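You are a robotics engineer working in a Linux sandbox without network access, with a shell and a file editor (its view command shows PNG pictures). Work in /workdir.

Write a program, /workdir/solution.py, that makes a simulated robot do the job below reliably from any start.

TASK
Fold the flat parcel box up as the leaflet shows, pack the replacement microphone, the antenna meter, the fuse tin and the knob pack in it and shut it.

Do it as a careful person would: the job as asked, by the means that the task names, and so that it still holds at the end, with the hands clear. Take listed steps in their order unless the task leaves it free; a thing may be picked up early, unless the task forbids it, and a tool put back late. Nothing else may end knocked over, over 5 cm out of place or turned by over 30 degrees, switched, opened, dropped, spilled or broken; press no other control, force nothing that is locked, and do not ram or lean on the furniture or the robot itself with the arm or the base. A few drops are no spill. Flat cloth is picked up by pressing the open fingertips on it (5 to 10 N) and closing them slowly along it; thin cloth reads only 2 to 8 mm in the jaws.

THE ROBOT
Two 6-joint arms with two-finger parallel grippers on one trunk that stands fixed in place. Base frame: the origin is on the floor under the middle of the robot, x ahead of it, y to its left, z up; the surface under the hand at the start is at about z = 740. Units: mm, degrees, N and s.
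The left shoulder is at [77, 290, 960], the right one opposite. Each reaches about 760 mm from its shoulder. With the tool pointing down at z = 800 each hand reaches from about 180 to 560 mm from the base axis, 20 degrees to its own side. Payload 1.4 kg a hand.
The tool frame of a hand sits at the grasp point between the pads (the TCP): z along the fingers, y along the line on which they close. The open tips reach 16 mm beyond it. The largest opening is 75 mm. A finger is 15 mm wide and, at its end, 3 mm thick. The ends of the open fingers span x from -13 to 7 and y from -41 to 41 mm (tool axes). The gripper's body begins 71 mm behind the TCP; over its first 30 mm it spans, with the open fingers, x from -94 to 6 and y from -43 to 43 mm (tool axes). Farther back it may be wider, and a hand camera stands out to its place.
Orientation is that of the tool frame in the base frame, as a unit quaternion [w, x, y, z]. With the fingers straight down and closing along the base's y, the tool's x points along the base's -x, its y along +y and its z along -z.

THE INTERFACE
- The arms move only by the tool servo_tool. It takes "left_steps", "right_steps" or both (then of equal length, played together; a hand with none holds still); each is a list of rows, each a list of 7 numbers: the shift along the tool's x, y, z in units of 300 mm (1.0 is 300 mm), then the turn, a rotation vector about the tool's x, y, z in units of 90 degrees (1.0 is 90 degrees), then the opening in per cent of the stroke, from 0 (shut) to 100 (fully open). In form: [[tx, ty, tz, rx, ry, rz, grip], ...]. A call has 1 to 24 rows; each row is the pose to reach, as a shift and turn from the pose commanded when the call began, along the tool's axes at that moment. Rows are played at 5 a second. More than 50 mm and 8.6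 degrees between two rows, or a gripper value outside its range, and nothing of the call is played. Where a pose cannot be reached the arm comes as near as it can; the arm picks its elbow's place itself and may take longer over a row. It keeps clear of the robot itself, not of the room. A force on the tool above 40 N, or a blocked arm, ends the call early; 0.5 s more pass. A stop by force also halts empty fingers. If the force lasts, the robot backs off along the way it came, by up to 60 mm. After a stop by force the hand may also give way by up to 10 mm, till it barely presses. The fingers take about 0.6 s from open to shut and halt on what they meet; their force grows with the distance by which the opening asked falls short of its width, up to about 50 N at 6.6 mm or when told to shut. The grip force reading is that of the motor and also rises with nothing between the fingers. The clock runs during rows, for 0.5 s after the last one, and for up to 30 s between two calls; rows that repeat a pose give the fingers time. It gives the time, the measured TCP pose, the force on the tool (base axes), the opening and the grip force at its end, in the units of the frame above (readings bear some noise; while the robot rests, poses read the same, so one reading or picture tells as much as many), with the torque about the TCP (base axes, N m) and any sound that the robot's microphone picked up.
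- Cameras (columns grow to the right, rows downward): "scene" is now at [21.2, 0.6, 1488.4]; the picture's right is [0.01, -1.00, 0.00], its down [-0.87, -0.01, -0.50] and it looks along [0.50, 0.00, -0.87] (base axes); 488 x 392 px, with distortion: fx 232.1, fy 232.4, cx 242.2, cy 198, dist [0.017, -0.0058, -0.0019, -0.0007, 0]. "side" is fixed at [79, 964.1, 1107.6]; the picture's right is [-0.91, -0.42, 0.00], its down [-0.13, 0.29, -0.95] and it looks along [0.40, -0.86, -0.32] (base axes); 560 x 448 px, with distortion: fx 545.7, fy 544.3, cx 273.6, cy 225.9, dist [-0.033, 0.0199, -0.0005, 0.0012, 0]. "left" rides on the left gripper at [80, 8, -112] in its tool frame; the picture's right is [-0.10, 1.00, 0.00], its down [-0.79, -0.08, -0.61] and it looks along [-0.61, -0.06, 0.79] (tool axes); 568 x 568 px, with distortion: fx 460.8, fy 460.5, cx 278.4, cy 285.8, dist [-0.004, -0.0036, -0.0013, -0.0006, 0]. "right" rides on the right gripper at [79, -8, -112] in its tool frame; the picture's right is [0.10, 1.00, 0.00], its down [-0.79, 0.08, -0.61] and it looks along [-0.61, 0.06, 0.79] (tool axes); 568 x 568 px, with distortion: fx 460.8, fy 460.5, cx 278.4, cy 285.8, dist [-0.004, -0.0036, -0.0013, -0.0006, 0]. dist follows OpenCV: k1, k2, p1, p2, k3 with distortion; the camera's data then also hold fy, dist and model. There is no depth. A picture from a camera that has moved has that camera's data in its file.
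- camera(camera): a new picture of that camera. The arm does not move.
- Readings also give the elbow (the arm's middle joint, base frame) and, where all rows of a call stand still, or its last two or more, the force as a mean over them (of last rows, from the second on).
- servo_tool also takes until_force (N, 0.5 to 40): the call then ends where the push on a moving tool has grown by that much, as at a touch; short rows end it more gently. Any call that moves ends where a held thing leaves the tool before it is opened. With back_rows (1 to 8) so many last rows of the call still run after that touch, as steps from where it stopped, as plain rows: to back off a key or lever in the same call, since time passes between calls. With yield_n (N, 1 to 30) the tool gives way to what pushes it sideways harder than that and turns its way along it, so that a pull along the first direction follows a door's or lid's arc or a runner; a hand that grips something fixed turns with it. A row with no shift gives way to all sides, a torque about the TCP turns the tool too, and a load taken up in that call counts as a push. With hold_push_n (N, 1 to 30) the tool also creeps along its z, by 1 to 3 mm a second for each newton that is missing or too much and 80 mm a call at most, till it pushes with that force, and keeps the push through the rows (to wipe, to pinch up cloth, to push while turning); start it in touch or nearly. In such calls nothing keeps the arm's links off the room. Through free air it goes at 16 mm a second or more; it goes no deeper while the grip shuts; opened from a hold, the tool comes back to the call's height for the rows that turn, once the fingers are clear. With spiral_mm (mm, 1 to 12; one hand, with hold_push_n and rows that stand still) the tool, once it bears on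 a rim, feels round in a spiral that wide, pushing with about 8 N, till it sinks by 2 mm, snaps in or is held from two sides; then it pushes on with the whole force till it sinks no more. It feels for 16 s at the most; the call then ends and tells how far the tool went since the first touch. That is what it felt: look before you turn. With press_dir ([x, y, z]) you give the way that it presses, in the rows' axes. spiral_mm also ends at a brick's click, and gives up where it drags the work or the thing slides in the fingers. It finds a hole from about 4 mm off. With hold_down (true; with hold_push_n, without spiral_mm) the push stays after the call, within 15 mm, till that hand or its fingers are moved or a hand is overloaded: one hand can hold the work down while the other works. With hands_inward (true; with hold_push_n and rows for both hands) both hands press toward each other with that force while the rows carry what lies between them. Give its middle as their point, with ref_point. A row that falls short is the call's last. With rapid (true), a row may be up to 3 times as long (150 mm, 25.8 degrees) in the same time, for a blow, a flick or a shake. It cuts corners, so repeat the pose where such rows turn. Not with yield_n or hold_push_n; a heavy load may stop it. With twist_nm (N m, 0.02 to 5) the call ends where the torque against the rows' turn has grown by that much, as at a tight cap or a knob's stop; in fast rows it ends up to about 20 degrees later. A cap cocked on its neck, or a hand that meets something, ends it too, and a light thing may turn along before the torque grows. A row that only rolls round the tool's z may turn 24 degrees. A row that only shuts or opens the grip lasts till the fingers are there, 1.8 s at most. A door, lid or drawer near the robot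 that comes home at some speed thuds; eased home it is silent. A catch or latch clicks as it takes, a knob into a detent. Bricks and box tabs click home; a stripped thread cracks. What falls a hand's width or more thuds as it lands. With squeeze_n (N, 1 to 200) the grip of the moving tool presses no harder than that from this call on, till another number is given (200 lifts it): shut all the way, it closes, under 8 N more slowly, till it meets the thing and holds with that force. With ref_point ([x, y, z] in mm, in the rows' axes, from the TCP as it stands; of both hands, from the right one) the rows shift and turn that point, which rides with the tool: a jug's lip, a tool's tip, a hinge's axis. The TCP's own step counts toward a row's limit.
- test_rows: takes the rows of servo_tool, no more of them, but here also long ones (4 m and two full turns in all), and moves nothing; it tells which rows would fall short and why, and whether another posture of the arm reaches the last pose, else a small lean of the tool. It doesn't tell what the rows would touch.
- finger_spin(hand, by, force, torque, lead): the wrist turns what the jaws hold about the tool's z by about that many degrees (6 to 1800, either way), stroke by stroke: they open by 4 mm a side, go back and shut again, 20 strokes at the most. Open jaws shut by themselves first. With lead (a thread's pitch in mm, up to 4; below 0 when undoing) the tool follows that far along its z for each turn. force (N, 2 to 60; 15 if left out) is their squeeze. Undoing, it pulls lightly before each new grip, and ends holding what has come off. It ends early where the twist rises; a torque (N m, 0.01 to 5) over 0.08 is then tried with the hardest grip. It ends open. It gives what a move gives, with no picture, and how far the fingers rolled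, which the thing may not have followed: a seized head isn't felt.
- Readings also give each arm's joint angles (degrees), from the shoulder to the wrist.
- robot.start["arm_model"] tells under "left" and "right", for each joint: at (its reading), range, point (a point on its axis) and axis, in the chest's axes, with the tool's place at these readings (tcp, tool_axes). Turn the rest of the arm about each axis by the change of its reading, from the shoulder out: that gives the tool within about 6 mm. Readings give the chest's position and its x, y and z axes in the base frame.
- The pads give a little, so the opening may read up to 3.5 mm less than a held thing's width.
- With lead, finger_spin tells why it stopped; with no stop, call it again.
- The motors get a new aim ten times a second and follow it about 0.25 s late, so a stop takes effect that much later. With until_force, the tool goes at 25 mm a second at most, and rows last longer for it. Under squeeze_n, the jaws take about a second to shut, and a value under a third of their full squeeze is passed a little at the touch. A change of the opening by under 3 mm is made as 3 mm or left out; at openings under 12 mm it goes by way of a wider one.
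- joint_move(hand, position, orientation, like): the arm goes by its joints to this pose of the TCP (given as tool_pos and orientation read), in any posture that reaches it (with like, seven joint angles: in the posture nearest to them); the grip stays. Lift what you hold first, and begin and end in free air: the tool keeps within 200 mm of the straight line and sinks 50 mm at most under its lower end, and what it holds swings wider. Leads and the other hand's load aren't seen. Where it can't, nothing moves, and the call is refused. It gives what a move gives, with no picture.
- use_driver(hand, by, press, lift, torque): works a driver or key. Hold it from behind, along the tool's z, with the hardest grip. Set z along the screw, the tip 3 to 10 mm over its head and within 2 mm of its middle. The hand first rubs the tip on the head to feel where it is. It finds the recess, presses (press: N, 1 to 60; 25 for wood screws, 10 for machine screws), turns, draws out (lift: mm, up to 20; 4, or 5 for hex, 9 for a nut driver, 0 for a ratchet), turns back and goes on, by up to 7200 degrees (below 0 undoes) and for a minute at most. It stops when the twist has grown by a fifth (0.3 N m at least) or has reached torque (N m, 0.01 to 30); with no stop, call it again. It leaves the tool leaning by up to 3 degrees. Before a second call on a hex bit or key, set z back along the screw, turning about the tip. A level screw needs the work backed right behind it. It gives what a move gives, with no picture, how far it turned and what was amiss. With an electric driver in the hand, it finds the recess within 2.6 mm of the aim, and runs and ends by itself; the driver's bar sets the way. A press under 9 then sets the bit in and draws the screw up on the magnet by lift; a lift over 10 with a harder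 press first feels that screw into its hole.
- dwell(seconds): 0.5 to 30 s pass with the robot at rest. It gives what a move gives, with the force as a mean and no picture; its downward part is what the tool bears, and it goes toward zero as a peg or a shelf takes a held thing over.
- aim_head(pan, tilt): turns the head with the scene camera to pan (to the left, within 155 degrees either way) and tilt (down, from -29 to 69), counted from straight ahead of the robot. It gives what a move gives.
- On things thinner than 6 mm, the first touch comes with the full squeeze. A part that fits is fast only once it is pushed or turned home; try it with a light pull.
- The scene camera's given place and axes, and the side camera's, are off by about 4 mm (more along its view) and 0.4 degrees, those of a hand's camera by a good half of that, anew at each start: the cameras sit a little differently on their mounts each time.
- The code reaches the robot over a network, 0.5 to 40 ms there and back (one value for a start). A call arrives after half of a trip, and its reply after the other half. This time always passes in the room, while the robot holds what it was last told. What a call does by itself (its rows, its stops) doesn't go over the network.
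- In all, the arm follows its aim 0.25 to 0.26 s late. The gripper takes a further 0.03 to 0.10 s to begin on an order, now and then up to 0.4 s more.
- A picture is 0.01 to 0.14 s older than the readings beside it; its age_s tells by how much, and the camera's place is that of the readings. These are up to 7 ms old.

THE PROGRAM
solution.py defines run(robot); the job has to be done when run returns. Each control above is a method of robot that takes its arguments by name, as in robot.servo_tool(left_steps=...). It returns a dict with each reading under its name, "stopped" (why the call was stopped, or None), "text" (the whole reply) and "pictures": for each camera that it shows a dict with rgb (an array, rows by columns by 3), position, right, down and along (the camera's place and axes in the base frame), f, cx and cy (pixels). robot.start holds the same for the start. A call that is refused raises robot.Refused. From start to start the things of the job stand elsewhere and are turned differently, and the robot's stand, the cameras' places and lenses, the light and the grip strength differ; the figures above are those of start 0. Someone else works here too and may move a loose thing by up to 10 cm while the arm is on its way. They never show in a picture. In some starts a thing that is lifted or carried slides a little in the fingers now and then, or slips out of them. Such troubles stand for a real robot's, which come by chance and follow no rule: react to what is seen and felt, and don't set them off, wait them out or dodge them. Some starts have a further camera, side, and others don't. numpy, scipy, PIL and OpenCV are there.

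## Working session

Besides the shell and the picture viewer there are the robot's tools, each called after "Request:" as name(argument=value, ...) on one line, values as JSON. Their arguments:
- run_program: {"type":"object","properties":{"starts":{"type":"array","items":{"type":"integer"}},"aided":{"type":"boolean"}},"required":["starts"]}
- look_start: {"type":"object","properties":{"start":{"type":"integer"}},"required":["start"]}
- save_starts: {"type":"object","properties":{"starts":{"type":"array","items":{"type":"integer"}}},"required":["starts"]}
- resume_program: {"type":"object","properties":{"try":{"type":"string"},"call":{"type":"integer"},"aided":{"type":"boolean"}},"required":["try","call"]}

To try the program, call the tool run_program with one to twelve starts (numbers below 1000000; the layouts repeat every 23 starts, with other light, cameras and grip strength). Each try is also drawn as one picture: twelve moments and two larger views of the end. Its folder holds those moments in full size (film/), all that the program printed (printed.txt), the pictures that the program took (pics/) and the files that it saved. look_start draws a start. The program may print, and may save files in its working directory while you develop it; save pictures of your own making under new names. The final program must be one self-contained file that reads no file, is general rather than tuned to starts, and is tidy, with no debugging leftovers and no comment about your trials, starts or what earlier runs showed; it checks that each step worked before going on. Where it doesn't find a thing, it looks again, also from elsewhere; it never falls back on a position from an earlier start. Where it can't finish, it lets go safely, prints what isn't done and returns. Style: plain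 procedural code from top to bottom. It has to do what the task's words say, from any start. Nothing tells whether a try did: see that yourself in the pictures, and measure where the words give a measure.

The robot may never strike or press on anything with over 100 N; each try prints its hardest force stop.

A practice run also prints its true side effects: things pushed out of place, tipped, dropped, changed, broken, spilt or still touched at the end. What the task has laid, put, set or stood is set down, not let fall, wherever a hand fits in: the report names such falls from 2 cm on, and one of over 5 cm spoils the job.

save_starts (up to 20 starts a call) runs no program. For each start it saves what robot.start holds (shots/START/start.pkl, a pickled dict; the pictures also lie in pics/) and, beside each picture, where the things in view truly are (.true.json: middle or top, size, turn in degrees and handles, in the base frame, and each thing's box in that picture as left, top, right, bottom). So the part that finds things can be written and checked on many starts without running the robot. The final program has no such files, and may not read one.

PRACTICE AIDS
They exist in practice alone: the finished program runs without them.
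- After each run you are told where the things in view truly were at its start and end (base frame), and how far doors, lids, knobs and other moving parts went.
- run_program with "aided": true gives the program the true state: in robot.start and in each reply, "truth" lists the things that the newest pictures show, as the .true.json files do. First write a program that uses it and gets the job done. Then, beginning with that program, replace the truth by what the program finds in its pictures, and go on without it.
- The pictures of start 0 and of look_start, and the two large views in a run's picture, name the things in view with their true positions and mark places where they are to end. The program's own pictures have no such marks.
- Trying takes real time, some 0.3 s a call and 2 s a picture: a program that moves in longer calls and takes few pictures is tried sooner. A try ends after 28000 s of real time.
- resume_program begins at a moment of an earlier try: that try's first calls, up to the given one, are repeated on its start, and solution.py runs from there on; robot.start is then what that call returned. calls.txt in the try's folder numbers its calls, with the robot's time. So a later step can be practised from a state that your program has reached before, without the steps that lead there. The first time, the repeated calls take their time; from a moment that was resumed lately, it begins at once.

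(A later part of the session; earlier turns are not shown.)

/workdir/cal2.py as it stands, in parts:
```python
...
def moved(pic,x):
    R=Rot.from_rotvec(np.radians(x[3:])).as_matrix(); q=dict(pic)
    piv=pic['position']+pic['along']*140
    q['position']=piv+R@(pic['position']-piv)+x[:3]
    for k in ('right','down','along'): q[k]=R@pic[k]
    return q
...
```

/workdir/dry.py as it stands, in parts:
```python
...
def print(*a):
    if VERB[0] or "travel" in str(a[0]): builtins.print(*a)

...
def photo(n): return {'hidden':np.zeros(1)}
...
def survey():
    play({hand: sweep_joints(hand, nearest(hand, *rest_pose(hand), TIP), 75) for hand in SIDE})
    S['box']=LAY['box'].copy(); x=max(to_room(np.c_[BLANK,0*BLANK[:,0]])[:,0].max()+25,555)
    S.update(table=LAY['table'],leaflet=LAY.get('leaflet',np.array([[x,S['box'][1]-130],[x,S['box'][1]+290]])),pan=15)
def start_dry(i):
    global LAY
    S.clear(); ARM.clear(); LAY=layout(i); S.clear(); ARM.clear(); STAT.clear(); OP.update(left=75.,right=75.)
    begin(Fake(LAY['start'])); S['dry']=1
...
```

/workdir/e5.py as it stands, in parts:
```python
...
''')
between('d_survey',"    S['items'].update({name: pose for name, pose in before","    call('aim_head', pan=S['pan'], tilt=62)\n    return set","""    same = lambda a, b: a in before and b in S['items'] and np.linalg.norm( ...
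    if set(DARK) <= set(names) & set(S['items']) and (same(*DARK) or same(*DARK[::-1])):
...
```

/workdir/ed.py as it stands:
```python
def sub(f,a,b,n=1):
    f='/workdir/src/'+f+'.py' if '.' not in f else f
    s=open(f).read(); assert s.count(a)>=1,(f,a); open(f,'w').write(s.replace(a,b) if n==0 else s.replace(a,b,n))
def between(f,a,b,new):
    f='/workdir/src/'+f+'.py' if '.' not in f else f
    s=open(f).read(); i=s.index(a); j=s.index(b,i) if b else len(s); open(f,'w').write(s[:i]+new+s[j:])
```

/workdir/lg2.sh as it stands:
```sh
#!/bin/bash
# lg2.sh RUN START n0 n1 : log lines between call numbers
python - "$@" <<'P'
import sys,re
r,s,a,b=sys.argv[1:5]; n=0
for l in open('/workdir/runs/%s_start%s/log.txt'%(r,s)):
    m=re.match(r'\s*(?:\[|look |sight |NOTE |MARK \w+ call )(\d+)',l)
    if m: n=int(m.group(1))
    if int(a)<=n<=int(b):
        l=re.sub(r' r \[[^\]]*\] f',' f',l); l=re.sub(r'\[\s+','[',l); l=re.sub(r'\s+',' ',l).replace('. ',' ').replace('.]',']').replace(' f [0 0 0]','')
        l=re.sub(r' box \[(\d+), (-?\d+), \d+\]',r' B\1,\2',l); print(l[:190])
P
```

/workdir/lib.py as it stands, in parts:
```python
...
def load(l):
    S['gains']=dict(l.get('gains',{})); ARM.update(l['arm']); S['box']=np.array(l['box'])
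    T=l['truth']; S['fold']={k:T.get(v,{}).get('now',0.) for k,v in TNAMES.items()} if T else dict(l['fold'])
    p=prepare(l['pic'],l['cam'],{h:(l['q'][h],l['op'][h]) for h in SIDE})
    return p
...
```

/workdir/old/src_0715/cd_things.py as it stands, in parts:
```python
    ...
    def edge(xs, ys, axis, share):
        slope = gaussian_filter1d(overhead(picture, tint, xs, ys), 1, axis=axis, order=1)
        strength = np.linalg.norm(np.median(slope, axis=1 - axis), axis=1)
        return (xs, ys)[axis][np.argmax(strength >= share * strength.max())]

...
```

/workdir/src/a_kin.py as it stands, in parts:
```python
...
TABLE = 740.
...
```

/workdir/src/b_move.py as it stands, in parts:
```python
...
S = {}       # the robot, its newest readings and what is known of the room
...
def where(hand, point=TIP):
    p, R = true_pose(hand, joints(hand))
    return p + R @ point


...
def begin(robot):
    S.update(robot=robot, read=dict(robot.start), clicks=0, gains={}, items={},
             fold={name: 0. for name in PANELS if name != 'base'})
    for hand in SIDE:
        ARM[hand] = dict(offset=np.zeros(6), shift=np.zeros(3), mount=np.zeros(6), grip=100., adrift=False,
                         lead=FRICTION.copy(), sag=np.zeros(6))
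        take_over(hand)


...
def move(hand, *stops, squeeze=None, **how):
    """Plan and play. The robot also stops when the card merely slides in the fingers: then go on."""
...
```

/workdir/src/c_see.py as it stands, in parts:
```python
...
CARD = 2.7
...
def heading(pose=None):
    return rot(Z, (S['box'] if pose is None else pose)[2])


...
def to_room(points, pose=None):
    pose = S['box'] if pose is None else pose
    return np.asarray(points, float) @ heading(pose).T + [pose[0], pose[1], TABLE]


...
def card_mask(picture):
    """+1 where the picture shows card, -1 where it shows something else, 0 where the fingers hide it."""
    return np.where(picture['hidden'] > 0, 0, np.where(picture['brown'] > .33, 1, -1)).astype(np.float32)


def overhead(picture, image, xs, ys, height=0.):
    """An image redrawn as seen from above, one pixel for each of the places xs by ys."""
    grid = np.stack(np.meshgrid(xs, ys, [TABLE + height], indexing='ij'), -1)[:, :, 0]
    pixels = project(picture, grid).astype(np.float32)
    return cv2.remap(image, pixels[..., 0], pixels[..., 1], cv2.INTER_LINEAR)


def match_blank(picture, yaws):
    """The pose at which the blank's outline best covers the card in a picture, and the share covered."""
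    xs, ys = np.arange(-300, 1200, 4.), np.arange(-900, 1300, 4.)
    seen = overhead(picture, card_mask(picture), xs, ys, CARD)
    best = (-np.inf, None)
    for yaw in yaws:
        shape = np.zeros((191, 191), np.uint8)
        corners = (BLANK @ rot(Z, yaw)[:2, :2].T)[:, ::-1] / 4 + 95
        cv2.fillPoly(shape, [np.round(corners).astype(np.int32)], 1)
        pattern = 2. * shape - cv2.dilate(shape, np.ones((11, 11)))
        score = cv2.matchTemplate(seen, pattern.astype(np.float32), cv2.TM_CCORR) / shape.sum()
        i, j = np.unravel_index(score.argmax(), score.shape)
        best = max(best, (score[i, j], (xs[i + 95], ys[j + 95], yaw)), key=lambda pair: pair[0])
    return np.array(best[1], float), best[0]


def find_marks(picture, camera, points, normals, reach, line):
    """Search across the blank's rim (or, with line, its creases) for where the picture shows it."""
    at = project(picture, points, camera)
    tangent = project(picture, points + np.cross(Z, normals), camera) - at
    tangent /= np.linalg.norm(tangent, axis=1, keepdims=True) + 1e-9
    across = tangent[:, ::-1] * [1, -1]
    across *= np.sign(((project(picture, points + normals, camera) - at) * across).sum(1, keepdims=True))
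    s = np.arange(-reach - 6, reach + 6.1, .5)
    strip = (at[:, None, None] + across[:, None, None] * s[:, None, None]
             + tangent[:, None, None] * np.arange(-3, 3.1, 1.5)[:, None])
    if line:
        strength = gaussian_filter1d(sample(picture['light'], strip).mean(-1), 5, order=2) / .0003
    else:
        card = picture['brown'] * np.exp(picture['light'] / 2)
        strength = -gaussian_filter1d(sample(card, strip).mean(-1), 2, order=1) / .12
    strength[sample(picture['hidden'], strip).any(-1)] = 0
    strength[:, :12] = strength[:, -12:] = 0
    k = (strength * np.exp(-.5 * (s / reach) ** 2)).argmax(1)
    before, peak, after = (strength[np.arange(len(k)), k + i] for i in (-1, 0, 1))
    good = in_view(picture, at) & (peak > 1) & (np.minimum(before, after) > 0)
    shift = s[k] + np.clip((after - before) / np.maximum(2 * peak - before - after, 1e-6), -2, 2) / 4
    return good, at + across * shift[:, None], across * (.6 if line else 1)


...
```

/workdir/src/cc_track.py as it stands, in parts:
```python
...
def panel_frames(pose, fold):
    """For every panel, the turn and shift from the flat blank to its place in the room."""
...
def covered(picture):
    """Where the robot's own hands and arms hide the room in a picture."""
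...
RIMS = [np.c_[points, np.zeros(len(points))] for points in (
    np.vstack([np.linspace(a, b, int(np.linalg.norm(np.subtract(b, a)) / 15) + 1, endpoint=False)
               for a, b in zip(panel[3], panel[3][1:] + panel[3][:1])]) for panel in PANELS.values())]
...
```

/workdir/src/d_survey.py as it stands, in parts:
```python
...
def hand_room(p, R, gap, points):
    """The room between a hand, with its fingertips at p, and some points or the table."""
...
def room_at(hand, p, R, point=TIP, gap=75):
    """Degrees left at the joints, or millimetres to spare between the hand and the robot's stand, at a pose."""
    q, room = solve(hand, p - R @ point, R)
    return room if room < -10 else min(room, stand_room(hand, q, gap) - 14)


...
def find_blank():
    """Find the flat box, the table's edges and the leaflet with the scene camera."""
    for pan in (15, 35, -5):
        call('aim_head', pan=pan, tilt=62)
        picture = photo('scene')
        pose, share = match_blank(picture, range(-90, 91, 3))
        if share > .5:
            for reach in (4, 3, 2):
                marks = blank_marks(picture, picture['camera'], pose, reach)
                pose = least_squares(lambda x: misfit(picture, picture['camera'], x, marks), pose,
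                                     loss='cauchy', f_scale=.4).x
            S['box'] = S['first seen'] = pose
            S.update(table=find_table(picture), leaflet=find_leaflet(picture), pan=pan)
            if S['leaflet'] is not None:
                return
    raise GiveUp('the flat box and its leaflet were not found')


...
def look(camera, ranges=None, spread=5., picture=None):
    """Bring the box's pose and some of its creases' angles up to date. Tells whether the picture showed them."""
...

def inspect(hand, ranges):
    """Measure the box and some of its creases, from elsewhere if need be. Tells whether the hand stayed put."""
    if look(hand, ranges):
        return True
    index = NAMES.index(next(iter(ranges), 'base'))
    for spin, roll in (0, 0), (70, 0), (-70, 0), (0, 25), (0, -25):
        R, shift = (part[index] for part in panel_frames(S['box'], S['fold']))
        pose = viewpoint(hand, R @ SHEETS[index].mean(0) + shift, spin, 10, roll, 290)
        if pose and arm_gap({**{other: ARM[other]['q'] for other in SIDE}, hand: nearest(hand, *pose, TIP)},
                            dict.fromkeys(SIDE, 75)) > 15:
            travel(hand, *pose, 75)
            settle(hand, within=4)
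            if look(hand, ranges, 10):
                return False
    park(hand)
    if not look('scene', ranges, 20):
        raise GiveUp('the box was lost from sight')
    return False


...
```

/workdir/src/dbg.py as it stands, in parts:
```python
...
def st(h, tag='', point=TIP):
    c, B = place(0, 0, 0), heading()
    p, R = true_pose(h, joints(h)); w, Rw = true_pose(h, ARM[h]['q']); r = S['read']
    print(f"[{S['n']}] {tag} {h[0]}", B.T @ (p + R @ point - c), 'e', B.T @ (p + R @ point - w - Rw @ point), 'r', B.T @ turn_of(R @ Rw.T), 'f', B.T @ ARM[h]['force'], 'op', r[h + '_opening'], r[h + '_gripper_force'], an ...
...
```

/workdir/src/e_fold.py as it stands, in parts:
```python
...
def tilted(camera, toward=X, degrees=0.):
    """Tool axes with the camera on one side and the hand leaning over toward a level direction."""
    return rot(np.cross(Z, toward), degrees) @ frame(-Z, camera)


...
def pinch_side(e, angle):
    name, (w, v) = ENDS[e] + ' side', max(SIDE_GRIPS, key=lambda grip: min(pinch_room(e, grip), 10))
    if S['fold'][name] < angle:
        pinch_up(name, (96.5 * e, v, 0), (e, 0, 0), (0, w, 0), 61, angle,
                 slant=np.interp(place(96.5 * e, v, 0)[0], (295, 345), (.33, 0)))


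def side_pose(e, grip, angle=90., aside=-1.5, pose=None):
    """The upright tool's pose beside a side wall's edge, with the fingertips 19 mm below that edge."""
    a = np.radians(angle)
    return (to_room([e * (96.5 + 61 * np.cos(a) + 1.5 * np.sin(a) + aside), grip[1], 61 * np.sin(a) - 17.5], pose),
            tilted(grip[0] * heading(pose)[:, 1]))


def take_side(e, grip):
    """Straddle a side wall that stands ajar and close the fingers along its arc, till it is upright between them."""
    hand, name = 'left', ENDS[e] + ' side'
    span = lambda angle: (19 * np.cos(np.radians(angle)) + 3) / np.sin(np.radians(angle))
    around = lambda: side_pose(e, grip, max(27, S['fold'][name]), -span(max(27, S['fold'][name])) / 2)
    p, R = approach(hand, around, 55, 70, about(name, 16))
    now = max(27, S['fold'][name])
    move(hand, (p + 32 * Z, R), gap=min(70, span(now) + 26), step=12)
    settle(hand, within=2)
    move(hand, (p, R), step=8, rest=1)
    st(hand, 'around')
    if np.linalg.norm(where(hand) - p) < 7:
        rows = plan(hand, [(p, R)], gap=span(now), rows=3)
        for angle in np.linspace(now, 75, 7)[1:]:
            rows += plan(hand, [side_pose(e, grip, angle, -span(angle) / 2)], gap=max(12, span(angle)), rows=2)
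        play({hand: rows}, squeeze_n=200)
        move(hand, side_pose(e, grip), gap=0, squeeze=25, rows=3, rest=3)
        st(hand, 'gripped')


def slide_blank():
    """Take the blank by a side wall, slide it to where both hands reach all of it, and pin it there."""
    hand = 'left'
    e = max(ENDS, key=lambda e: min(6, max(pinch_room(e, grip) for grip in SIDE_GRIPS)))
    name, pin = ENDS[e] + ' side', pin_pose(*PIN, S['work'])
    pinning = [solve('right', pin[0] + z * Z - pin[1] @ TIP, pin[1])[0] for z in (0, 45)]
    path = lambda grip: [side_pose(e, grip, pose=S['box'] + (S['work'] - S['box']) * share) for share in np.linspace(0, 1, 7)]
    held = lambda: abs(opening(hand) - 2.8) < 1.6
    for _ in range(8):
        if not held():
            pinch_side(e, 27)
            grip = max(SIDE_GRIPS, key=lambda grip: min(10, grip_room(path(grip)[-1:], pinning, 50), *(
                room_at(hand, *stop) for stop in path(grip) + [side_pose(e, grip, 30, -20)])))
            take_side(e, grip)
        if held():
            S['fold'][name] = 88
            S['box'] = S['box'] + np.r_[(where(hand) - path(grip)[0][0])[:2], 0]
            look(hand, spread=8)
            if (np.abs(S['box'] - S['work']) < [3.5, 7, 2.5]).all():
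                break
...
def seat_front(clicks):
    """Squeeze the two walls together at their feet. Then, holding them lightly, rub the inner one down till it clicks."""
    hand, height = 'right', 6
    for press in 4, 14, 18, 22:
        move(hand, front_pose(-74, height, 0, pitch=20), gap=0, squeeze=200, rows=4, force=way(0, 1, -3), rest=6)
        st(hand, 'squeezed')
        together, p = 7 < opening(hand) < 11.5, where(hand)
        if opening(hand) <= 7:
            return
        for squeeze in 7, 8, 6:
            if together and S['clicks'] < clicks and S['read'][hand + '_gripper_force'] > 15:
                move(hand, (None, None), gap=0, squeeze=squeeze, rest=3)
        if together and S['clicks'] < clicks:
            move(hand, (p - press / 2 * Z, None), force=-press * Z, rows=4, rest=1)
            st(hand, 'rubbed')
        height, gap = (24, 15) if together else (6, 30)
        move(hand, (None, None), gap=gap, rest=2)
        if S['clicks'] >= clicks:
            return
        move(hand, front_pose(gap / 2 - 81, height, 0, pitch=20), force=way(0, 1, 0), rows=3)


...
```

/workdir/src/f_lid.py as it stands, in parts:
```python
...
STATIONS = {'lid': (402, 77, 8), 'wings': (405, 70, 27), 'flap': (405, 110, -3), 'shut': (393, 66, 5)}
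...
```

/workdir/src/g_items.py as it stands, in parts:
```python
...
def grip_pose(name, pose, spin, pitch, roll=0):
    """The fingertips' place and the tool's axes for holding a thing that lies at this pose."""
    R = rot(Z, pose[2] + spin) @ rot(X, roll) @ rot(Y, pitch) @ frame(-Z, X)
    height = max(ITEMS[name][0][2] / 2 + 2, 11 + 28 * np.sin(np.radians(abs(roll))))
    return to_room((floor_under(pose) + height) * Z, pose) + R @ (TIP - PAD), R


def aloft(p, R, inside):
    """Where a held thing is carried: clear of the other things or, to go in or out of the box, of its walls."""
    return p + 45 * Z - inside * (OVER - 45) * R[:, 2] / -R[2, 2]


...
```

```bash
cd /workdir && for s in 3 14; do echo "== $s"; n=$(grep 'MARK fold_sides' runs/060_start$s/log.txt | awk '{print $4}'); m=$(grep -m1 ' hold r' runs/060_start$s/log.txt | sed 's/\[\([0-9]*\)\].*/\1/'); ./lg2.sh 060 $s $n $m | cut -c1-150; done
```

```text
== 3
MARK fold_sides call 135 t 174.2 
 look 138 left moved [-2.1 0.7 -0.1] share 0.65 n 86 err [4.7 7.2 0.8] NS -1/0 u2.0 s0.7 
[147] press l [-96.3 41.6 3.8] e [-4.8 1.6 -0.8] f [0 0 -16] op 74.5 0.0 B463,265 30 0 
[149] sq l [-107 41.6 1.9] e [-8.2 1.6 -2.4] f [0 0 -16] op 52.2 8.9 B462,264 30 0 
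[151] roll 44 l [-106.4 36.9 2.9] e [5.9 -3.1 -19.8] f [0 0 -16] op 0.0 0.0 B462,264 30 0 
 look 156 left moved [-0.7 -1.4 -0.2] share 0.70 n 96 err [4.6 6.9 0.4] NS -0/1 u2.1 s0.7 
[164] press l [-97.5 43 4.4] e [-6 3 -2.4] f [0 0 -20] op 74.2 0.0 LS=1 B462,264 30 0 
[166] sq l [-110.3 41.7 1.9] e [-10.5 1.7 -4.3] f [0 0 -20] op 50.4 11.4 LS=0 B460,262 30 0 
[168] roll 44 l [-108 37.7 2.1] e [3.6 -2.3 -22.3] f [0 0 -20] op 0.0 5.4 B460,262 30 0 
 look 174 left moved [-1.9 -2.1 -0.1] share 0.76 n 100 err [5.1 6.1 0.6] NS -0/2 u2.2 s0.8 
[183] press l [-96.4 41.5 2.3] e [-4.9 1.5 -1.1] f [0 0 -20] op 74.5 0.0 LS=1 B460,262 30 0 
[185] sq l [-101.5 40.3 1.6] e [-5.5 0.3 -1.7] f [0 0 -20] op 58.0 10.0 B459,262 30 0 
[187] roll 44 l [-97.3 37.9 1.9] e [-3.5 -2.1 -1.8] f [0 0 -20] op 57.2 8.2 LS=47 B459,262 30 0 
 look 193 left moved [-0.8 1.1 0.2] share 0.62 n 80 err [5.3 7.8 0.7] NS 22/22 u1.9 s0.6 
[202] press l [-96.3 40.3 2.1] e [-4.8 0.3 -0.1] f [0 0 -11] op 69.1 0.0 LS=21 B459,262 30 0 
[204] sq l [-100 39.7 2.2] e [-4.2 -0.3 0.1] f [0 0 -11] op 54.4 9.0 B458,261 30 0 
[206] roll 44 l [-98.2 37.4 4.7] e [-3.4 -2.6 1.2] f [0 0 -11] op 50.8 6.9 LS=70 B459,261 30 0 
 look 213 left moved [-0.7 -0.5 -0 ] share 0.61 n 74 err [4.6 7.7 0.8] NS 37/37 u1.3 s0.7 
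 look 216 left moved [0.2 0.8 0.3] share 0.66 n 88 err [4.7 8.5 1.1] NS 38/37 u1.3 s0.7 
[221] around l [-131 39.3 22.2] e [-0 -0.7 2.5] op 54.7 0.1 LS=36 B459,261 30 0 
 NOTE 222 stopped in row 13 (left hand): the held thing left the tool; the commanded pose is now the measured one [] 
[225] gripped l [-90.9 37.9 47.8] e [5.6 -2.1 4.3] op 2.2 26.2 LS=86 B468,266 30 0 
 look 226 left moved [0.9 3.4 0.6] share 0.68 n 45 err [3 7.6 1.1] 
 NOTE 227 stopped in row 10 (left hand): the held thing left the tool; the commanded pose is now the measured one [] 
[231] carried l [-96.8 36.7 50.7] e [0.7 -0.9 1.9] op 0.0 37.3 LS=45 RS=1 B474,254 24 0 
 look 236 left moved [0.1 0.7 0 ] share 0.05 n 9 err [-77.5 -78.7 -23.5] NS 48/46 u6.8 s0.1 
 look 236 left moved [1.7 0.8 0.4] share 0.02 n 4 err [-75.9 -78.6 -23.2] NS 50/46 u11.9 s0.0 
 look 239 left moved [-1 5.3 1.1] share 0.09 n 36 err [-78.6 -74.1 -22.4] NS 59/46 u2.6 s0.0 
 look 239 left moved [-46 -50.8 0.4] share 0.35 n 143 err [-123.6 -130.2 -23.1] NS 67/46 u0.8 s0.8 
 look 244 left moved [9.3 8.7 0 ] share 0.11 n 45 err [-68.3 -70.7 -23.5] NS 57/46 u2.1 s0.1 
 look 244 left moved [54.1 64.6 2.9] share 0.18 n 51 err [-23.5 -14.8 -20.6] NS 52/46 u1.8 s0.3 
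 look 249 left moved [-0.1 -2.4 0.8] share 0.08 n 16 err [-77.7 -81.8 -22.7] NS 48/46 u11.4 s0.1 
 look 249 left moved [44.1 -1.9 -1.3] share 0.14 n 14 err [-33.5 -81.2 -24.8] NS 74/46 u2.3 s0.2 
 look 253 left moved [-14.1 7.1 -1.4] share 0.16 n 66 err [-91.8 -72.3 -24.9] NS 67/46 u3.2 s0.1 
 look 253 left moved [60.9 -5.1 6.8] share 0.17 n 76 err [-16.7 -84.4 -16.8] NS 63/46 u1.6 s0.2 
 look 257 left moved [1.2 1.5 1.3] share 0.08 n 28 err [-76.4 -77.9 -22.3] NS 71/46 u7.9 s0.0 
 look 257 left moved [-48.1 -49 0.9] share 0.27 n 102 err [-125.7 -128.4 -22.7] NS 74/46 u1.0 s0.6 
 look 259 scene moved [30.5 35.6 0.3] share 0.25 n 167 err [-47.2 -43.8 -23.3] NS 67/46 u1.8 s0.5 
 look 259 scene moved [56.6 75.6 22.3] share 0.79 n 516 err [-21.1 -3.8 -1.3] NS 53/46 u1.2 s0.7 
 look 262 left moved [-10.7 -4.2 1.4] share 0.43 n 65 err [-31.8 -8 0.1] NS 61/46 u6.0 s0.4 
 look 262 left moved [-11.9 -4.3 1.8] share 0.45 n 68 err [-32.9 -8.1 0.6] NS 59/46 u6.7 s0.5 
 look 265 left moved [11.7 2.9 2.1] share 0.63 n 226 err [-9.3 -0.9 0.8] NS 61/46 u0.7 s0.9 
[271] around l [-121.5 39.5 36.2] e [-1.1 -0.5 0.3] op 40.0 0.0 B474,254 24 0 
[273] gripped l [-96.2 39.3 45.2] e [0.3 -0.7 1.7] op 0.0 0.0 LS=42 B484,259 23 0 
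 look 278 left moved [2.3 3.6 -0.6] share 0.35 n 62 err [-17 -2 1.1] NS 74/42 u2.9 s0.4 
 look 278 left moved [-20.8 -6.5 -1 ] share 0.39 n 76 err [-40.1 -12 0.6] NS 40/42 u17.3 s0.4 
 look 283 left moved [26.5 12.7 -0.7] share 0.68 n 244 err [7.2 7.2 1 ] NS 42/42 u0.9 s0.6 
 look 286 left moved [-2.2 1.1 -0 ] share 0.66 n 91 err [5 8.3 1 ] NS 43/42 u1.1 s0.8 
[290] around l [-128.8 39.8 25.6] e [1 -0.2 1.7] op 51.1 0.1 B484,259 23 0 
[292] gripped l [-96.7 39.4 45.4] e [-0.2 -0.6 1.9] op 2.5 26.9 LS=88 B484,260 23 1 
 look 293 left moved [-0.3 1.7 0.1] share 0.69 n 43 err [4.7 7.9 0.9] 
[300] carried l [-95.4 38.1 46.8] e [0.8 -0.4 0.4] op 2.5 26.8 B393,168 -1 1 
 look 301 left moved [1.1 1.1 0.3] share 0.59 n 37 err [5.4 6.2 1 ] 
 look 307 right moved [1.1 0.5 0.6] share 0.85 n 341 err [6.7 6.6 1.4] 
[314] hold r [-3.8 -130.6 0.7] e [-3.8 -5.6 -3.3] f [0 0 -20] op 0.0 39.0 B393,168 0 1 ROOM 34 
== 14
MARK fold_sides call 145 t 184.1 
 look 149 left moved [-0.3 1.7 0 ] share 0.74 n 92 err [2 -2.7 0.2] NS -0/0 u2.0 s0.8 
[157] press l [-101.1 42.3 0.8] e [-9.6 2.3 -1.9] f [0 0 -16] op 74.6 0.0 B488,291 19 0 
[159] sq l [-107.2 41.7 -0.2] e [-9.5 1.7 -2.6] f [0 0 -16] op 54.5 7.7 B487,291 19 0 
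[161] roll 39 l [-101 41.2 3.9] e [-7.4 1.2 1.1] f [0 0 -16] op 54.1 6.9 LS=42 B487,291 19 0 
 look 168 left moved [-1.1 -0.4 0 ] share 0.72 n 88 err [1.9 -2.9 0.1] NS 15/15 u1.7 s0.8 
[175] press l [-99.2 41.8 0.3] e [-7.7 1.8 -0.3] f [0 0 -11] op 71.9 0.2 LS=14 B488,291 19 0 
[177] sq l [-101 42.7 0.1] e [-5.7 2.7 -0.4] f [0 0 -11] op 57.8 12.4 B485,290 19 0 
[179] roll 39 l [-99.3 40.9 3.3] e [-4.6 0.9 1.7] f [0 0 -11] op 54.5 11.1 LS=57 B486,290 19 0 
 look 185 left moved [-1.7 -1.5 -0 ] share 0.70 n 90 err [1.8 -3.6 0.2] NS 30/29 u1.3 s0.7 
 look 188 left moved [0.3 0.4 0.2] share 0.68 n 87 err [2.1 -3.2 0.4] NS 30/29 u1.4 s0.7 
[192] around l [-129.4 39.7 14 ] e [1.2 -0.3 0.9] op 65.0 0.1 LS=29 B486,290 19 0 
[194] gripped l [-95.5 39.1 45 ] e [1 -0.9 1.5] op 0.0 0.1 B499,295 19 0 
 look 198 left moved [12.6 5.8 0.5] share 0.74 n 116 err [1.5 -2.6 0.4] NS 33/29 u1.5 s0.8 
 look 202 left moved [0 -0.1 -0.1] share 0.71 n 92 err [1.5 -2.7 0.3] NS 30/29 u1.4 s0.7 
[208] around l [-132.1 38.6 14.6] e [-1.5 -1.4 1.5] op 64.4 0.0 B499,295 19 0 
 NOTE 209 stopped in row 11 (left hand): the held thing left the tool; the commanded pose is now the measured one [] 
[212] gripped l [-97.7 38.2 45.1] e [-1.2 -1.8 1.6] op 0.0 16.4 B519,302 19 0 
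 look 216 left moved [3.8 0.7 -0.8] share 0.30 n 49 err [-14.9 -8.8 0 ] NS 60/29 u2.3 s0.3 
 look 216 left moved [21.3 6.7 -0.4] share 0.76 n 117 err [2.6 -2.8 0.4] NS 31/29 u1.5 s0.8 
 look 220 left moved [-0.3 -0.1 -0.1] share 0.70 n 86 err [2.3 -2.9 0.3] NS 30/29 u1.3 s0.8 
[223] around l [-129.3 19 15.6] e [1.2 -1 2.9] op 67.0 0.0 B519,302 19 0 
[225] gripped l [-97.3 18.8 46.1] e [-0.8 -1.2 2.6] op 0.7 0.1 B535,309 18 0 
 look 230 left moved [0.9 0.6 -1.2] share 0.34 n 51 err [-13 -8.8 0.1] NS 57/29 u2.7 s0.4 
 look 230 left moved [16.5 5.4 -1.2] share 0.76 n 110 err [2.6 -4.1 -0 ] NS 30/29 u1.6 s0.7 
 look 234 left moved [0.2 1 0.2] share 0.70 n 88 err [2.9 -3.1 0.2] NS 30/29 u1.3 s0.7 
[238] around l [-128.3 18.8 15.2] e [2.3 -1.2 2.2] op 65.0 0.0 B535,309 18 0 
 NOTE 239 stopped in row 13 (left hand): the held thing left the tool; the commanded pose is now the measured one [] 
[242] gripped l [-94.5 17.9 46.8] e [2 -2.1 3.3] op 2.3 24.2 LS=87 B540,308 17 0 
 look 243 left moved [0.9 -0.7 -0.7] share 0.72 n 39 err [1.7 -5 0 ] 
[250] carried l [-97.2 19.7 48.8] e [0.1 0.2 1 ] op 2.3 24.5 B397,179 0 0 
 look 251 left moved [7.2 1.3 -0.3] share 0.67 n 36 err [5.7 -3 -0.3] 
[258] carried l [-105 18.2 48.8] e [-1.3 -0 -1 ] op 2.3 24.4 RS=1 B388,178 0 0 
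 look 259 left moved [7.4 1 -0.2] share 0.70 n 38 err [6.7 -3.4 -0.4] 
 look 265 right moved [-4 5.6 0.8] share 0.70 n 268 err [2.7 2.7 0.4] 
[272] hold r [-7.4 -131.6 -2.2] e [-7.4 -6.6 -5 ] f [0 0 -20] op 0.0 0.1 B388,177 0 0 ROOM 38 
```

```bash
cd /workdir && for s in 0 1 2 3 4 5 6 7 14 16 18 21; do n=$(grep 'MARK fold_sides' runs/060_start$s/log.txt | awk '{print $4}'); m=$(grep -m1 ' hold r' runs/060_start$s/log.txt | sed 's/\[\([0-9]*\)\].*/\1/'); echo "== $s"; ./lg2.sh 060 $s $n $m | grep -B1 'around\|gripped\|carried' | grep -v '^--' | sed -e 's/moved.* err [^]]*\]//' | cut -c1-120 | grep -v 'left *$' | head -6; done
```

```text
== 0
 look 182 left  NS 37/36 u1.4 s0.6 
[188] around l [-129.1 37 21.9] e [2 -3 3] op 57.0 0.0 LS=35 B432,177 29 0 
 NOTE 189 stopped in row 13 (left hand): the held thing left the tool; the commanded pose is now the measured one [] 
[192] gripped l [-92.8 37.9 49.8] e [3.7 -2.1 6.3] op 3.6 24.5 LS=79 B442,187 29 0 
[200] carried l [-94.6 39.2 51.8] e [1.9 -0.8 1 ] op 2.4 24.1 LS=86 B411,182 0 0 
[205] carried l [-99 34.4 53.2] e [-0.6 0.5 0.4] op 2.4 23.2 RS=1 B406,177 0 0 
== 1
 look 152 left  NS 33/33 u1.3 s0.7 
[158] around l [-130.2 19.4 16.5] e [0.9 -0.6 0.8] op 59.9 0.1 LS=33 B449,212 4 0 
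 NOTE 159 stopped in row 9 (left hand): the held thing left the tool; the commanded pose is now the measured one [] 
[162] gripped l [-86.3 17.9 46.8] e [10.2 -2.1 3.3] op 2.5 26.6 LS=85 B463,212 4 1 
[170] carried l [-96.9 19.3 46.9] e [1.6 1.7 -0.9] op 2.5 26.6 LS=87 RS=1 B394,172 -1 1 
== 2
 look 112 left  NS 29/28 u1.5 s0.6 
[116] around l [-130.2 39.5 12.1] e [0.3 -0.5 -0.3] op 66.9 0.1 LS=28 B493,167 7 0 
[118] gripped l [-96.3 41.9 44 ] e [0.2 1.9 0.5] op 2.5 21.9 LS=87 B494,169 7 0 
[124] carried l [-95.7 39.5 45.1] e [1.7 0.2 0.1] op 2.5 21.6 RS=1 B396,174 0 1 
== 3
 look 216 left  NS 38/37 u1.3 s0.7 
[221] around l [-131 39.3 22.2] e [-0 -0.7 2.5] op 54.7 0.1 LS=36 B459,261 30 0 
 NOTE 222 stopped in row 13 (left hand): the held thing left the tool; the commanded pose is now the measured one [] 
[225] gripped l [-90.9 37.9 47.8] e [5.6 -2.1 4.3] op 2.2 26.2 LS=86 B468,266 30 0 
 NOTE 227 stopped in row 10 (left hand): the held thing left the tool; the commanded pose is now the measured one [] 
[231] carried l [-96.8 36.7 50.7] e [0.7 -0.9 1.9] op 0.0 37.3 LS=45 RS=1 B474,254 24 0 
== 4
 look 106 left  NS 38/37 u1.1 s0.7 
[110] around l [-129.9 19.8 19.5] e [1 -0.2 -0.4] op 54.8 0.1 LS=36 B406,180 -13 0 
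 NOTE 111 stopped in row 13 (left hand): the held thing left the tool; the commanded pose is now the measured one [] 
[114] gripped l [-95.3 19.6 44.7] e [1.2 -0.4 1.2] op 2.4 28.1 LS=88 B408,179 -13 0 
[120] carried l [-95.7 19 46.3] e [1.6 -1.1 0.6] op 2.4 28.1 RS=1 B395,174 0 1 
== 5
 look 144 left  NS 30/29 u1.5 s0.7 
[148] around l [-131.3 39.6 13.8] e [-0.6 -0.4 0.5] op 65.5 0.1 LS=29 B448,123 3 0 
[150] gripped l [-97.4 38.2 44.3] e [-0.9 -1.8 0.8] op 2.4 26.4 LS=88 B448,121 2 0 
[157] carried l [-91 37.4 45.4] e [1.9 -0.8 0.1] op 2.4 26.5 RS=1 B398,173 0 0 
[163] carried l [-96.9 40.9 47.5] e [0.6 0.8 1 ] op 2.4 26.5 LS=87 B392,177 0 1 
== 6
 look 161 left  FS 37/37 u1.3 s0.5 
[164] around l [131.5 20.4 19.9] e [0.4 0.4 1 ] op 58.0 0.1 RS=36 B346,142 35 0 
 NOTE 165 stopped in row 14 (left hand): the held thing left the tool; the commanded pose is now the measured one [] 
[168] gripped l [93.3 21.4 44.9] e [-3.2 1.4 1.4] op 2.3 24.7 RS=88 B342,140 35 0 
[175] carried l [95.5 21 47.3] e [-1.7 0.1 1.3] op 2.3 25.2 LS=1 B386,174 0 1 
== 7
 look 139 left  NS 30/29 u1.5 s0.7 
[144] around l [-130.2 40.5 14.3] e [0.4 0.5 1.3] op 65.1 0.0 LS=29 B438,136 7 0 
[146] gripped l [-92.9 40.4 46 ] e [3.6 0.4 2.5] op 2.4 22.1 LS=86 B444,138 7 0 
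[153] carried l [-97.1 39.8 47.2] e [1.3 -0.5 0.2] op 2.4 21.6 LS=87 RS=1 B401,176 0 1 
== 14
 look 188 left  NS 30/29 u1.4 s0.7 
[192] around l [-129.4 39.7 14 ] e [1.2 -0.3 0.9] op 65.0 0.1 LS=29 B486,290 19 0 
[194] gripped l [-95.5 39.1 45 ] e [1 -0.9 1.5] op 0.0 0.1 B499,295 19 0 
 look 202 left  NS 30/29 u1.4 s0.7 
[208] around l [-132.1 38.6 14.6] e [-1.5 -1.4 1.5] op 64.4 0.0 B499,295 19 0 
 NOTE 209 stopped in row 11 (left hand): the held thing left the tool; the commanded pose is now the measured one [] 
== 16
 look 147 left  NS 36/35 u1.2 s0.7 
[153] around l [-132.2 18.3 18.4] e [-1.1 -1.7 0.1] op 59.0 0.0 LS=35 B409,194 -37 0 
 NOTE 154 stopped in row 13 (left hand): the held thing left the tool; the commanded pose is now the measured one [] 
[157] gripped l [-92.9 20.6 45.8] e [3.6 0.6 2.3] op 2.3 26.2 LS=87 B416,192 -37 0 
[164] carried l [-97.5 18.5 48.2] e [1.2 -1.5 1.4] op 2.3 26.5 RS=1 B400,175 -1 1 
== 18
 look 272 left  NS 37/37 u1.2 s0.7 
[277] around l [-131.5 20.4 20 ] e [-0.5 0.4 0.5] op 54.7 0.0 LS=36 B462,347 -18 0 
 NOTE 278 stopped in row 7 (left hand): the held thing left the tool; the commanded pose is now the measured one [] 
[281] gripped l [-93.8 18.9 45.6] e [2.7 -1.1 2.1] op 2.5 29.9 LS=87 B466,344 -18 1 
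[290] carried l [-96.7 20.8 48.3] e [0.7 -0.2 1.7] op 2.5 29.9 RS=1 B403,175 0 1 
== 21
 look 190 left  NS 38/37 u1.5 s0.6 
[194] around l [-130.5 18.3 20.7] e [0.5 -1.7 1 ] op 54.8 0.1 LS=36 B363,289 25 0 
 NOTE 195 stopped in row 9 (left hand): the held thing left the tool; the commanded pose is now the measured one [] 
[198] gripped l [-91.5 20.5 44.5] e [5 0.5 1 ] op 2.4 26.0 LS=88 B370,294 25 0 
[204] carried l [-94.9 17.4 45.4] e [1.7 -0 -0.2] op 2.4 25.7 RS=1 B397,177 0 1 
```

```bash
cd /workdir && cat pv.py lib.py | head -70; ./lg2.sh 060 14 900 1100 | grep -v 'look' | cut -c1-130 | head -50
```

```text
from lib import *
run=sys.argv[1]; ns=[int(a) for a in sys.argv[2].split(',')]; ov=len(sys.argv)>3
L=pickle.load(open('runs/%s/log.pkl'%run,'rb')); ims=[];lab=[]
for l in L:
    if l['n'] in ns:
        p=load(l); im=overlay(p,p['camera'],S['box'],l['fold']) if ov else p['rgb']
        if l['cam']=='scene':
            c=project(p,place(0,0,0)).astype(int); im=im[max(0,c[1]-75):c[1]+75,max(0,c[0]-75):c[0]+75]
        ims.append(cv2.resize(im,(450,450),interpolation=cv2.INTER_CUBIC)); lab.append('%d %s'%(l['n'],l['cam']))
print([(l['n'],l['cam'][0]) for l in L if min(ns)-20<l['n']<max(ns)+20])
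sheet(ims,3,labels=lab)
import glob
exec(''.join(open(f).read() for f in ['/workdir/src/a_kin.py','/workdir/src/b_move.py','/workdir/src/c_see.py','/workdir/src/cc_track.py','/workdir/src/cd_things.py']+sorted(glob.glob('/workdir/src/[d-z]_*.py'))))
import pickle,json,time,sys
from PIL import Image
np.set_printoptions(precision=2,suppress=True,linewidth=200)
TNAMES = {'front': 'front wall', 'top': 'wall top', 'inner': 'inner wall', 'back': 'back wall', 'lid': 'lid', 'flap': 'lid flap'}
for _e, _n in (('near', 'left'), ('far', 'right')):
    TNAMES.update({_e + ' side': _n + ' side', _e + ' wing': _n + ' lid wing', _e + ' front ear': _n + ' front ear', _e + ' back ear': _n + ' back ear'})
def load(l):
    S['gains']=dict(l.get('gains',{})); ARM.update(l['arm']); S['box']=np.array(l['box'])
    T=l['truth']; S['fold']={k:T.get(v,{}).get('now',0.) for k,v in TNAMES.items()} if T else dict(l['fold'])
    p=prepare(l['pic'],l['cam'],{h:(l['q'][h],l['op'][h]) for h in SIDE})
    return p
def overlay(p,camera,pose,fold,scale=1):
    im=cv2.resize(p['rgb'],None,fx=scale,fy=scale,interpolation=cv2.INTER_CUBIC).copy()
    h=cv2.resize(p['hidden'],None,fx=scale,fy=scale,interpolation=cv2.INTER_NEAREST)
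    cv2.drawContours(im,cv2.findContours(h,cv2.RETR_LIST,cv2.CHAIN_APPROX_NONE)[0],-1,(0,120,255),1)
    m=visible_marks(p,camera,panel_frames(pose,fold),fold,MARK_PANEL>=0)
    for at,ac,b,line,rim in zip(m['at'],m['across'],m['band'],m['line'],m['rim']):
        a=((at+.5)*scale-.5); c=a+ac*b*scale
        cv2.circle(im,tuple(np.round(a).astype(int).tolist()),1,(255,0,255) if line else (0,255,0) if rim else (0,255,255),-1)
        if b>1: cv2.circle(im,tuple(np.round(c).astype(int).tolist()),1,(255,0,0),-1)
    return im
def sheet(ims,n,out='v/a.png',labels=None):
    H=max(i.shape[0] for i in ims); W=max(i.shape[1] for i in ims)
    im=np.zeros((((len(ims)-1)//n+1)*H,n*W,3),np.uint8)
    for i,t in enumerate(ims):
        t=np.ascontiguousarray(t)
        if labels: cv2.putText(t,labels[i],(2,14),0,.5,(255,255,0),1)
        im[i//n*H:i//n*H+t.shape[0],i%n*W:i%n*W+t.shape[1]]=t
    Image.fromarray(im).save(out)
[907] down r [183 -221.3 8.6] e [0.6 -1.1 2 ] op 43.9 22.7 B393,70 4 0 
 sight 917 antenna meter [596 -140 179] score 0.67 err [-7 -8 -1] 
 sight 922 antenna meter [599 -137 181] score 0.69 err [-4 -5 1] 
[929] around antenna meter (0, 24, 0) r [188.8 -222.3 4.1] e [1.5 -0.6 -0.6] op 68.0 0.1 B393,70 4 0 
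[930] took r [188.8 -222.5 4.1] e [1.5 -0.8 -0.6] op 43.9 22.5 B393,70 4 0 
[938] over r [39 29.9 92.2] e [-0 -0.1 2.6] op 43.9 22.4 B393,70 4 0 
[947] down r [39.2 32.3 11.1] e [0.2 2.3 2.4] op 43.9 21.9 B393,70 4 0 
 sight 957 antenna meter [437 102 184] score 0.76 err [4 -3 0] 
 sight 962 fuse tin [647.5 23 128 ] score 1.02 err [-1.5 -6 0 ] 
[969] drag r [242.9 -64.9 10.3] e [-4.4 0.8 -2.6] f [0 0 -5] op 0.0 14.6 BW=24? L=26 B393,70 4 0 
[970] dragged r [162.7 -119.9 -3.7] e [-13.5 0.9 -16.6] f [-1.6 -1.2 -5 ] op 0.0 14.6 BW=23 B393,70 4 0 
 spot fuse tin [628.5 3 119 ] 0.82 
 sight 985 fuse tin [630.5 7 122 ] score 0.77 err [2.5 -5 -6 ] 
[993] drag r [231.5 -79.9 33.3] e [2.6 0.1 1.8] f [0 0 -5] op 0.0 0.0 B393,70 4 0 
[994] dragged r [129.1 -145.3 -3 ] e [-28.2 -10.7 -34.5] f [-1.6 -1.2 -5 ] op 0.0 0.1 B393,70 4 0 
 spot fuse tin [608.5 -13 128 ] 0.95 
 sight 1008 fuse tin [609.5 -8 132 ] score 1.07 err [-0.5 -4 3 ] 
[1015] drag r [201.7 -92.6 11.1] e [-4.9 0.4 -2 ] f [0 0 -5] op 0.0 10.8 B393,70 4 0 
[1016] dragged r [116.3 -152.3 -3.5] e [-19.2 -4.2 -16.6] f [-1.6 -1.2 -5 ] op 0.0 10.8 B393,70 4 0 
 spot fuse tin [586.5 -33 119 ] 0.85 
 sight 1030 fuse tin [594.5 -34 74 ] score 0.85 err [8.5 -10 -54 ] 
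 sight 1037 fuse tin [597.5 -33 60 ] score 0.87 err [11.5 -9 -68 ] 
[1044] around fuse tin (180, 28, 12) r [190.3 -119.7 9.5] e [-4.3 -3.2 0.7] op 74.9 0.0 B393,70 4 0 
[1045] took r [193.9 -118.6 12.6] e [-0.8 -2 3.8] op 17.5 20.6 B393,70 4 0 
 sight 1053 fuse tin [620.5 -27 61 ] score 0.57 err [10.5 -11 2 ] 
 spot fuse tin [612.5 -27 67 ] 0.88 
 sight 1063 fuse tin [616.5 0 59 ] score 0.52 err [6.5 16 0 ] 
 spot fuse tin [612.5 -27 65 ] 0.89 
 sight 1074 fuse tin [618.5 -27 64 ] score 0.55 err [8.5 -11 5 ] 
 spot fuse tin [612.5 -25 65 ] 0.88 
 sight 1085 fuse tin [620.5 -31 55 ] score 0.58 err [10.5 -15 -4 ] 
 spot fuse tin [612.5 -27 67 ] 0.88 
 sight 1093 fuse tin [633.5 -7 61 ] score 0.55 err [23.5 9 2 ] 
 spot fuse tin [612.5 -25 65 ] 0.88 
```

```bash
cd /workdir && cat > t44.py <<'E'
exec(open('dry.py').read().split("if __name__")[0])
start_dry(14); survey(); S['box']=np.array(STATIONS['shut'],float); S['items']={}; S['packed']=set()
def ok(name,pose,hand,grips):
    for g in grips:
        p,R=grip_pose(name,pose,*g)
        if all(room_at(hand,at,R)>4 for at in (p,p-65*R[:,2],aloft(p,R,False))) and hand_room(p,R,75,np.array([[0,0,0.]]))>3: return True
    return False
def G(sides,tw): return [(s+t,p,r) for s in sides for t in tw for p in (0,16,28,34,40,45,-10,-28) for r in (0,-12,12)]
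sets={'now':G((0,180),(0,-14,14,-27,27)),'tw38':G((0,180),(0,-14,14,-27,27,-38,38)),'len':G((0,180),(0,-14,14,-27,27))+G((90,270),(0,))}
name='fuse tin'
for k,g in sets.items():
    builtins.print(k)
    for r in (520,560,590,620,650,680):
        a=25; pos=np.array([60,-300])+r*np.array([np.cos(np.radians(a)),np.sin(np.radians(a))])
        builtins.print(r,''.join('#' if ok(name,np.r_[pos,a+y],'right',g) else '.' for y in range(0,180,5)))
E
python t44.py
```

```text
now
520 ####################################
560 ####################################
590 ####################################
620 ####################################
650 ################.....###############
680 ....................................
tw38
520 ####################################
560 ####################################
590 ####################################
620 ####################################
650 ##################.#################
680 ....................................
len
520 ####################################
560 ####################################
590 ####################################
620 ####################################
650 ####################################
680 ....................................
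```

```bash
cd /workdir && cat ed.py && python - <<'E'
from ed import *
# deeper side grip
between('e_fold','def side_pose','def take_side','''def side_pose(e, grip, angle=90., aside=-1.5, pose=None):
    """The upright tool's pose beside a side wall's edge, with the fingertips up to 25 mm below that edge."""
    a = np.radians(angle)
    return (to_room([e * (96.5 + 61 * np.cos(a) + 1.5 * np.sin(a) + aside), grip[1], max(9, 61 * np.sin(a) - 23.5)], pose),
            tilted(grip[0] * heading(pose)[:, 1]))


''')
sub('e_fold',"""    span = lambda angle: (19 * np.cos(np.radians(angle)) + 3) / np.sin(np.radians(angle))
""","""    depth = lambda angle: min(25, 61 * np.sin(np.radians(angle)) - 7.5)
    span = lambda angle: (depth(angle) * np.cos(np.radians(angle)) + 3) / np.sin(np.radians(angle))
""")
sub('e_fold',"""    for _ in range(8):
        if not held():
            pinch_side(e, 27)
""","""    for attempt in range(9):
        if not held():
            pinch_side(e, 34 if attempt else 27)
""")
sub('e_fold',"""            move(hand, (p - press / 2 * Z, None), force=-press * Z, rows=4, rest=1)
            st(hand, 'rubbed')
""","""            move(hand, (p - press / 2 * Z, None), force=-press * Z, rows=4, rest=1)
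            st(hand, 'rubbed')
            move(hand, (where(hand), None), rows=3)
""")
between('c_see','def match_blank','def find_marks','''def match_box(picture, yaws):
    """The pose at which the box's outline best covers the card in a picture, and the share covered."""
    xs, ys = np.arange(-300, 1200, 4.), np.arange(-900, 1300, 4.)
    seen, eye = overhead(picture, card_mask(picture), xs, ys, CARD), picture['camera'][0]
    best = (-np.inf, None)
    for yaw in yaws:
        shape = np.zeros((191, 191), np.uint8)
        for R, shift, rim in zip(*panel_frames([*S['box'][:2], yaw], S['fold']), RIMS):
            rays = rim @ R.T + shift - eye
            corners = (eye + rays * (TABLE + CARD - eye[2]) / rays[:, 2:])[:, :2] - S['box'][:2]
            cv2.fillPoly(shape, [np.round(corners[:, ::-1] / 4 + 95).astype(np.int32)], 1)
        pattern = 2. * shape - cv2.dilate(shape, np.ones((11, 11)))
        score = cv2.matchTemplate(seen, pattern.astype(np.float32), cv2.TM_CCORR) / shape.sum()
        i, j = np.unravel_index(score.argmax(), score.shape)
        best = max(best, (score[i, j], (xs[i + 95], ys[j + 95], yaw)), key=lambda pair: pair[0])
    return np.array(best[1], float), best[0]


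''')
sub('d_survey','match_blank','match_box',0)
sub('b_move',"gains={}, items={},\n","gains={}, items={}, box=np.zeros(3),\n")
sub('d_survey','''def inspect(hand, ranges):
    """Measure the box and some of its creases, from elsewhere if need be. Tells whether the hand stayed put."""
    if look(hand, ranges):
        return True
''','''def find_box(ranges):
    """Search for the box with the scene camera. Tells whether it was found to have moved."""
    picture, before = photo('scene'), S['box']
    for _ in range(2):
        S['box'] = match_box(picture, S['box'][2] + np.arange(-39, 40, 3))[0]
    if (np.abs(S['box'] - before) > [14, 14, 5]).any() and look('scene', spread=6, picture=picture, loose=ranges):
        return True
    S['box'] = before
    return False


def inspect(hand, ranges):
    """Measure the box and some of its creases, from elsewhere if need be. Tells whether the hand stayed put."""
    if look(hand, ranges) or (find_box(ranges) and look(hand, ranges, 8)):
        return True
''')
E
grep -n "match_blank" -r src *.py | head; python - <<'E'
import pickle
for s in (3,14,0,18):
    L=pickle.load(open('/workdir/runs/060_start%d/log.pkl'%s,'rb')); print(s,[l['n'] for l in L if l['cam']=='scene'])
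E
```

```text
def sub(f,a,b,n=1):
    f='/workdir/src/'+f+'.py' if '.' not in f else f
    s=open(f).read(); assert s.count(a)>=1,(f,a); open(f,'w').write(s.replace(a,b) if n==0 else s.replace(a,b,n))
def between(f,a,b,new):
    f='/workdir/src/'+f+'.py' if '.' not in f else f
    s=open(f).read(); i=s.index(a); j=s.index(b,i) if b else len(s); open(f,'w').write(s[:i]+new+s[j:])
solution.py:507:def match_blank(picture, yaws):
solution.py:1177:        pose, share = match_blank(picture, range(-90, 91, 3))
solution.py:1247:        if learn_arms() and np.linalg.norm(match_blank(photo('scene'), [S['box'][2]])[0] - S['box']) < 15:
t2.py:7:    pose,sc=match_blank(p,range(-60,61,3)); print(s,pose-[*t['centre'][:2],t['yaw']],round(sc,2),round(time.time()-t0,1),end=' | ')
t34.py:15:    pose,share=match_blank(p,range(-90,91,3)); print(run,(pose-S['box']).round(),round(share,2),find_leaflet(p).round().ravel())
3 [3, 65, 67, 134, 259, 826, 1022, 1088]
14 [3, 68, 70, 144, 802, 976, 999, 1021, 1056, 1066, 1077, 1088, 1096, 1107, 1116, 1125, 1134, 1144, 1155, 1163, 1174, 1176]
0 [3, 69, 71, 109, 735, 919, 985]
18 [3, 62, 64, 107, 146, 188, 841, 985, 1050]
```

```bash
cd /workdir && python - <<'E'
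from ed import *
sub('d_survey','def find_box(ranges):','def find_box():')
sub('d_survey',"look('scene', spread=6, picture=picture, loose=ranges)","look('scene', spread=6, picture=picture)")
sub('d_survey',"(find_box(ranges) and","(find_box() and")
E
cat > t45.py <<'E'
from lib import *
import random
def seen(*a): pass
rng=np.random.default_rng(0)
files=sorted(glob.glob('runs/0[3-6]*/log.pkl'))
cases=[]
for f in files[int(sys.argv[1])::2]:
    try: L=pickle.load(open(f,'rb'))
    except Exception: continue
    Ls=[l for l in L if l['cam']=='scene' and l.get('fold') and 'box' in l['truth'] and l['box'] is not None and max(l['fold'].values())>20]
    for l in Ls[:1]+Ls[-1:] if len(Ls)>1 and f.split('/')[1][:3]=='060' and int(f.split('start')[1].split('/')[0])<5 else Ls[-1:] if f.split('/')[1][:3]!='060' else []:
        cases.append((f,l))
    del L
for f,l in cases[::max(1,len(cases)//14)]:
    out=[]
    for pert in (np.zeros(3),np.r_[rng.uniform(-75,75,2),rng.uniform(-25,25)]):
        p=load(l); S['items']={}; t=l['truth']['box']; true=np.r_[t['centre'][:2],t['yaw']]; S['box']=true+pert
        photo=lambda n:p
        t0=time.time(); r=find_box(); out.append('%s %s -> %s'%(pert.round(),r,(S['box']-true).round()))
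    print(f.split('/')[1],l['n'],' '.join('%s%d'%(k[0],S['fold'][k]) for k in ('near side','front','back','lid')),out,'%.1fs'%(time.time()-t0))
E
python t45.py 0 > v/o1.txt 2>&1 & python t45.py 1 > v/o2.txt 2>&1; wait; cat v/o1.txt v/o2.txt | sed 's/\. / /g; s/  */ /g'
```

```text
Traceback (most recent call last):
 File "/workdir/t45.py", line 19, in <module>
 t0=time.time(); r=find_box(); out.append('%s %s -> %s'%(pert.round(),r,(S['box']-true).round()))
 ~~~~~~~~^^
 File "<string>", line 1274, in find_box
 File "<string>", line 480, in photo
 File "<string>", line 113, in call
KeyError: 'robot'
Traceback (most recent call last):
 File "/workdir/t45.py", line 19, in <module>
 t0=time.time(); r=find_box(); out.append('%s %s -> %s'%(pert.round(),r,(S['box']-true).round()))
 ~~~~~~~~^^
 File "<string>", line 1274, in find_box
 File "<string>", line 480, in photo
 File "<string>", line 113, in call
KeyError: 'robot'
```

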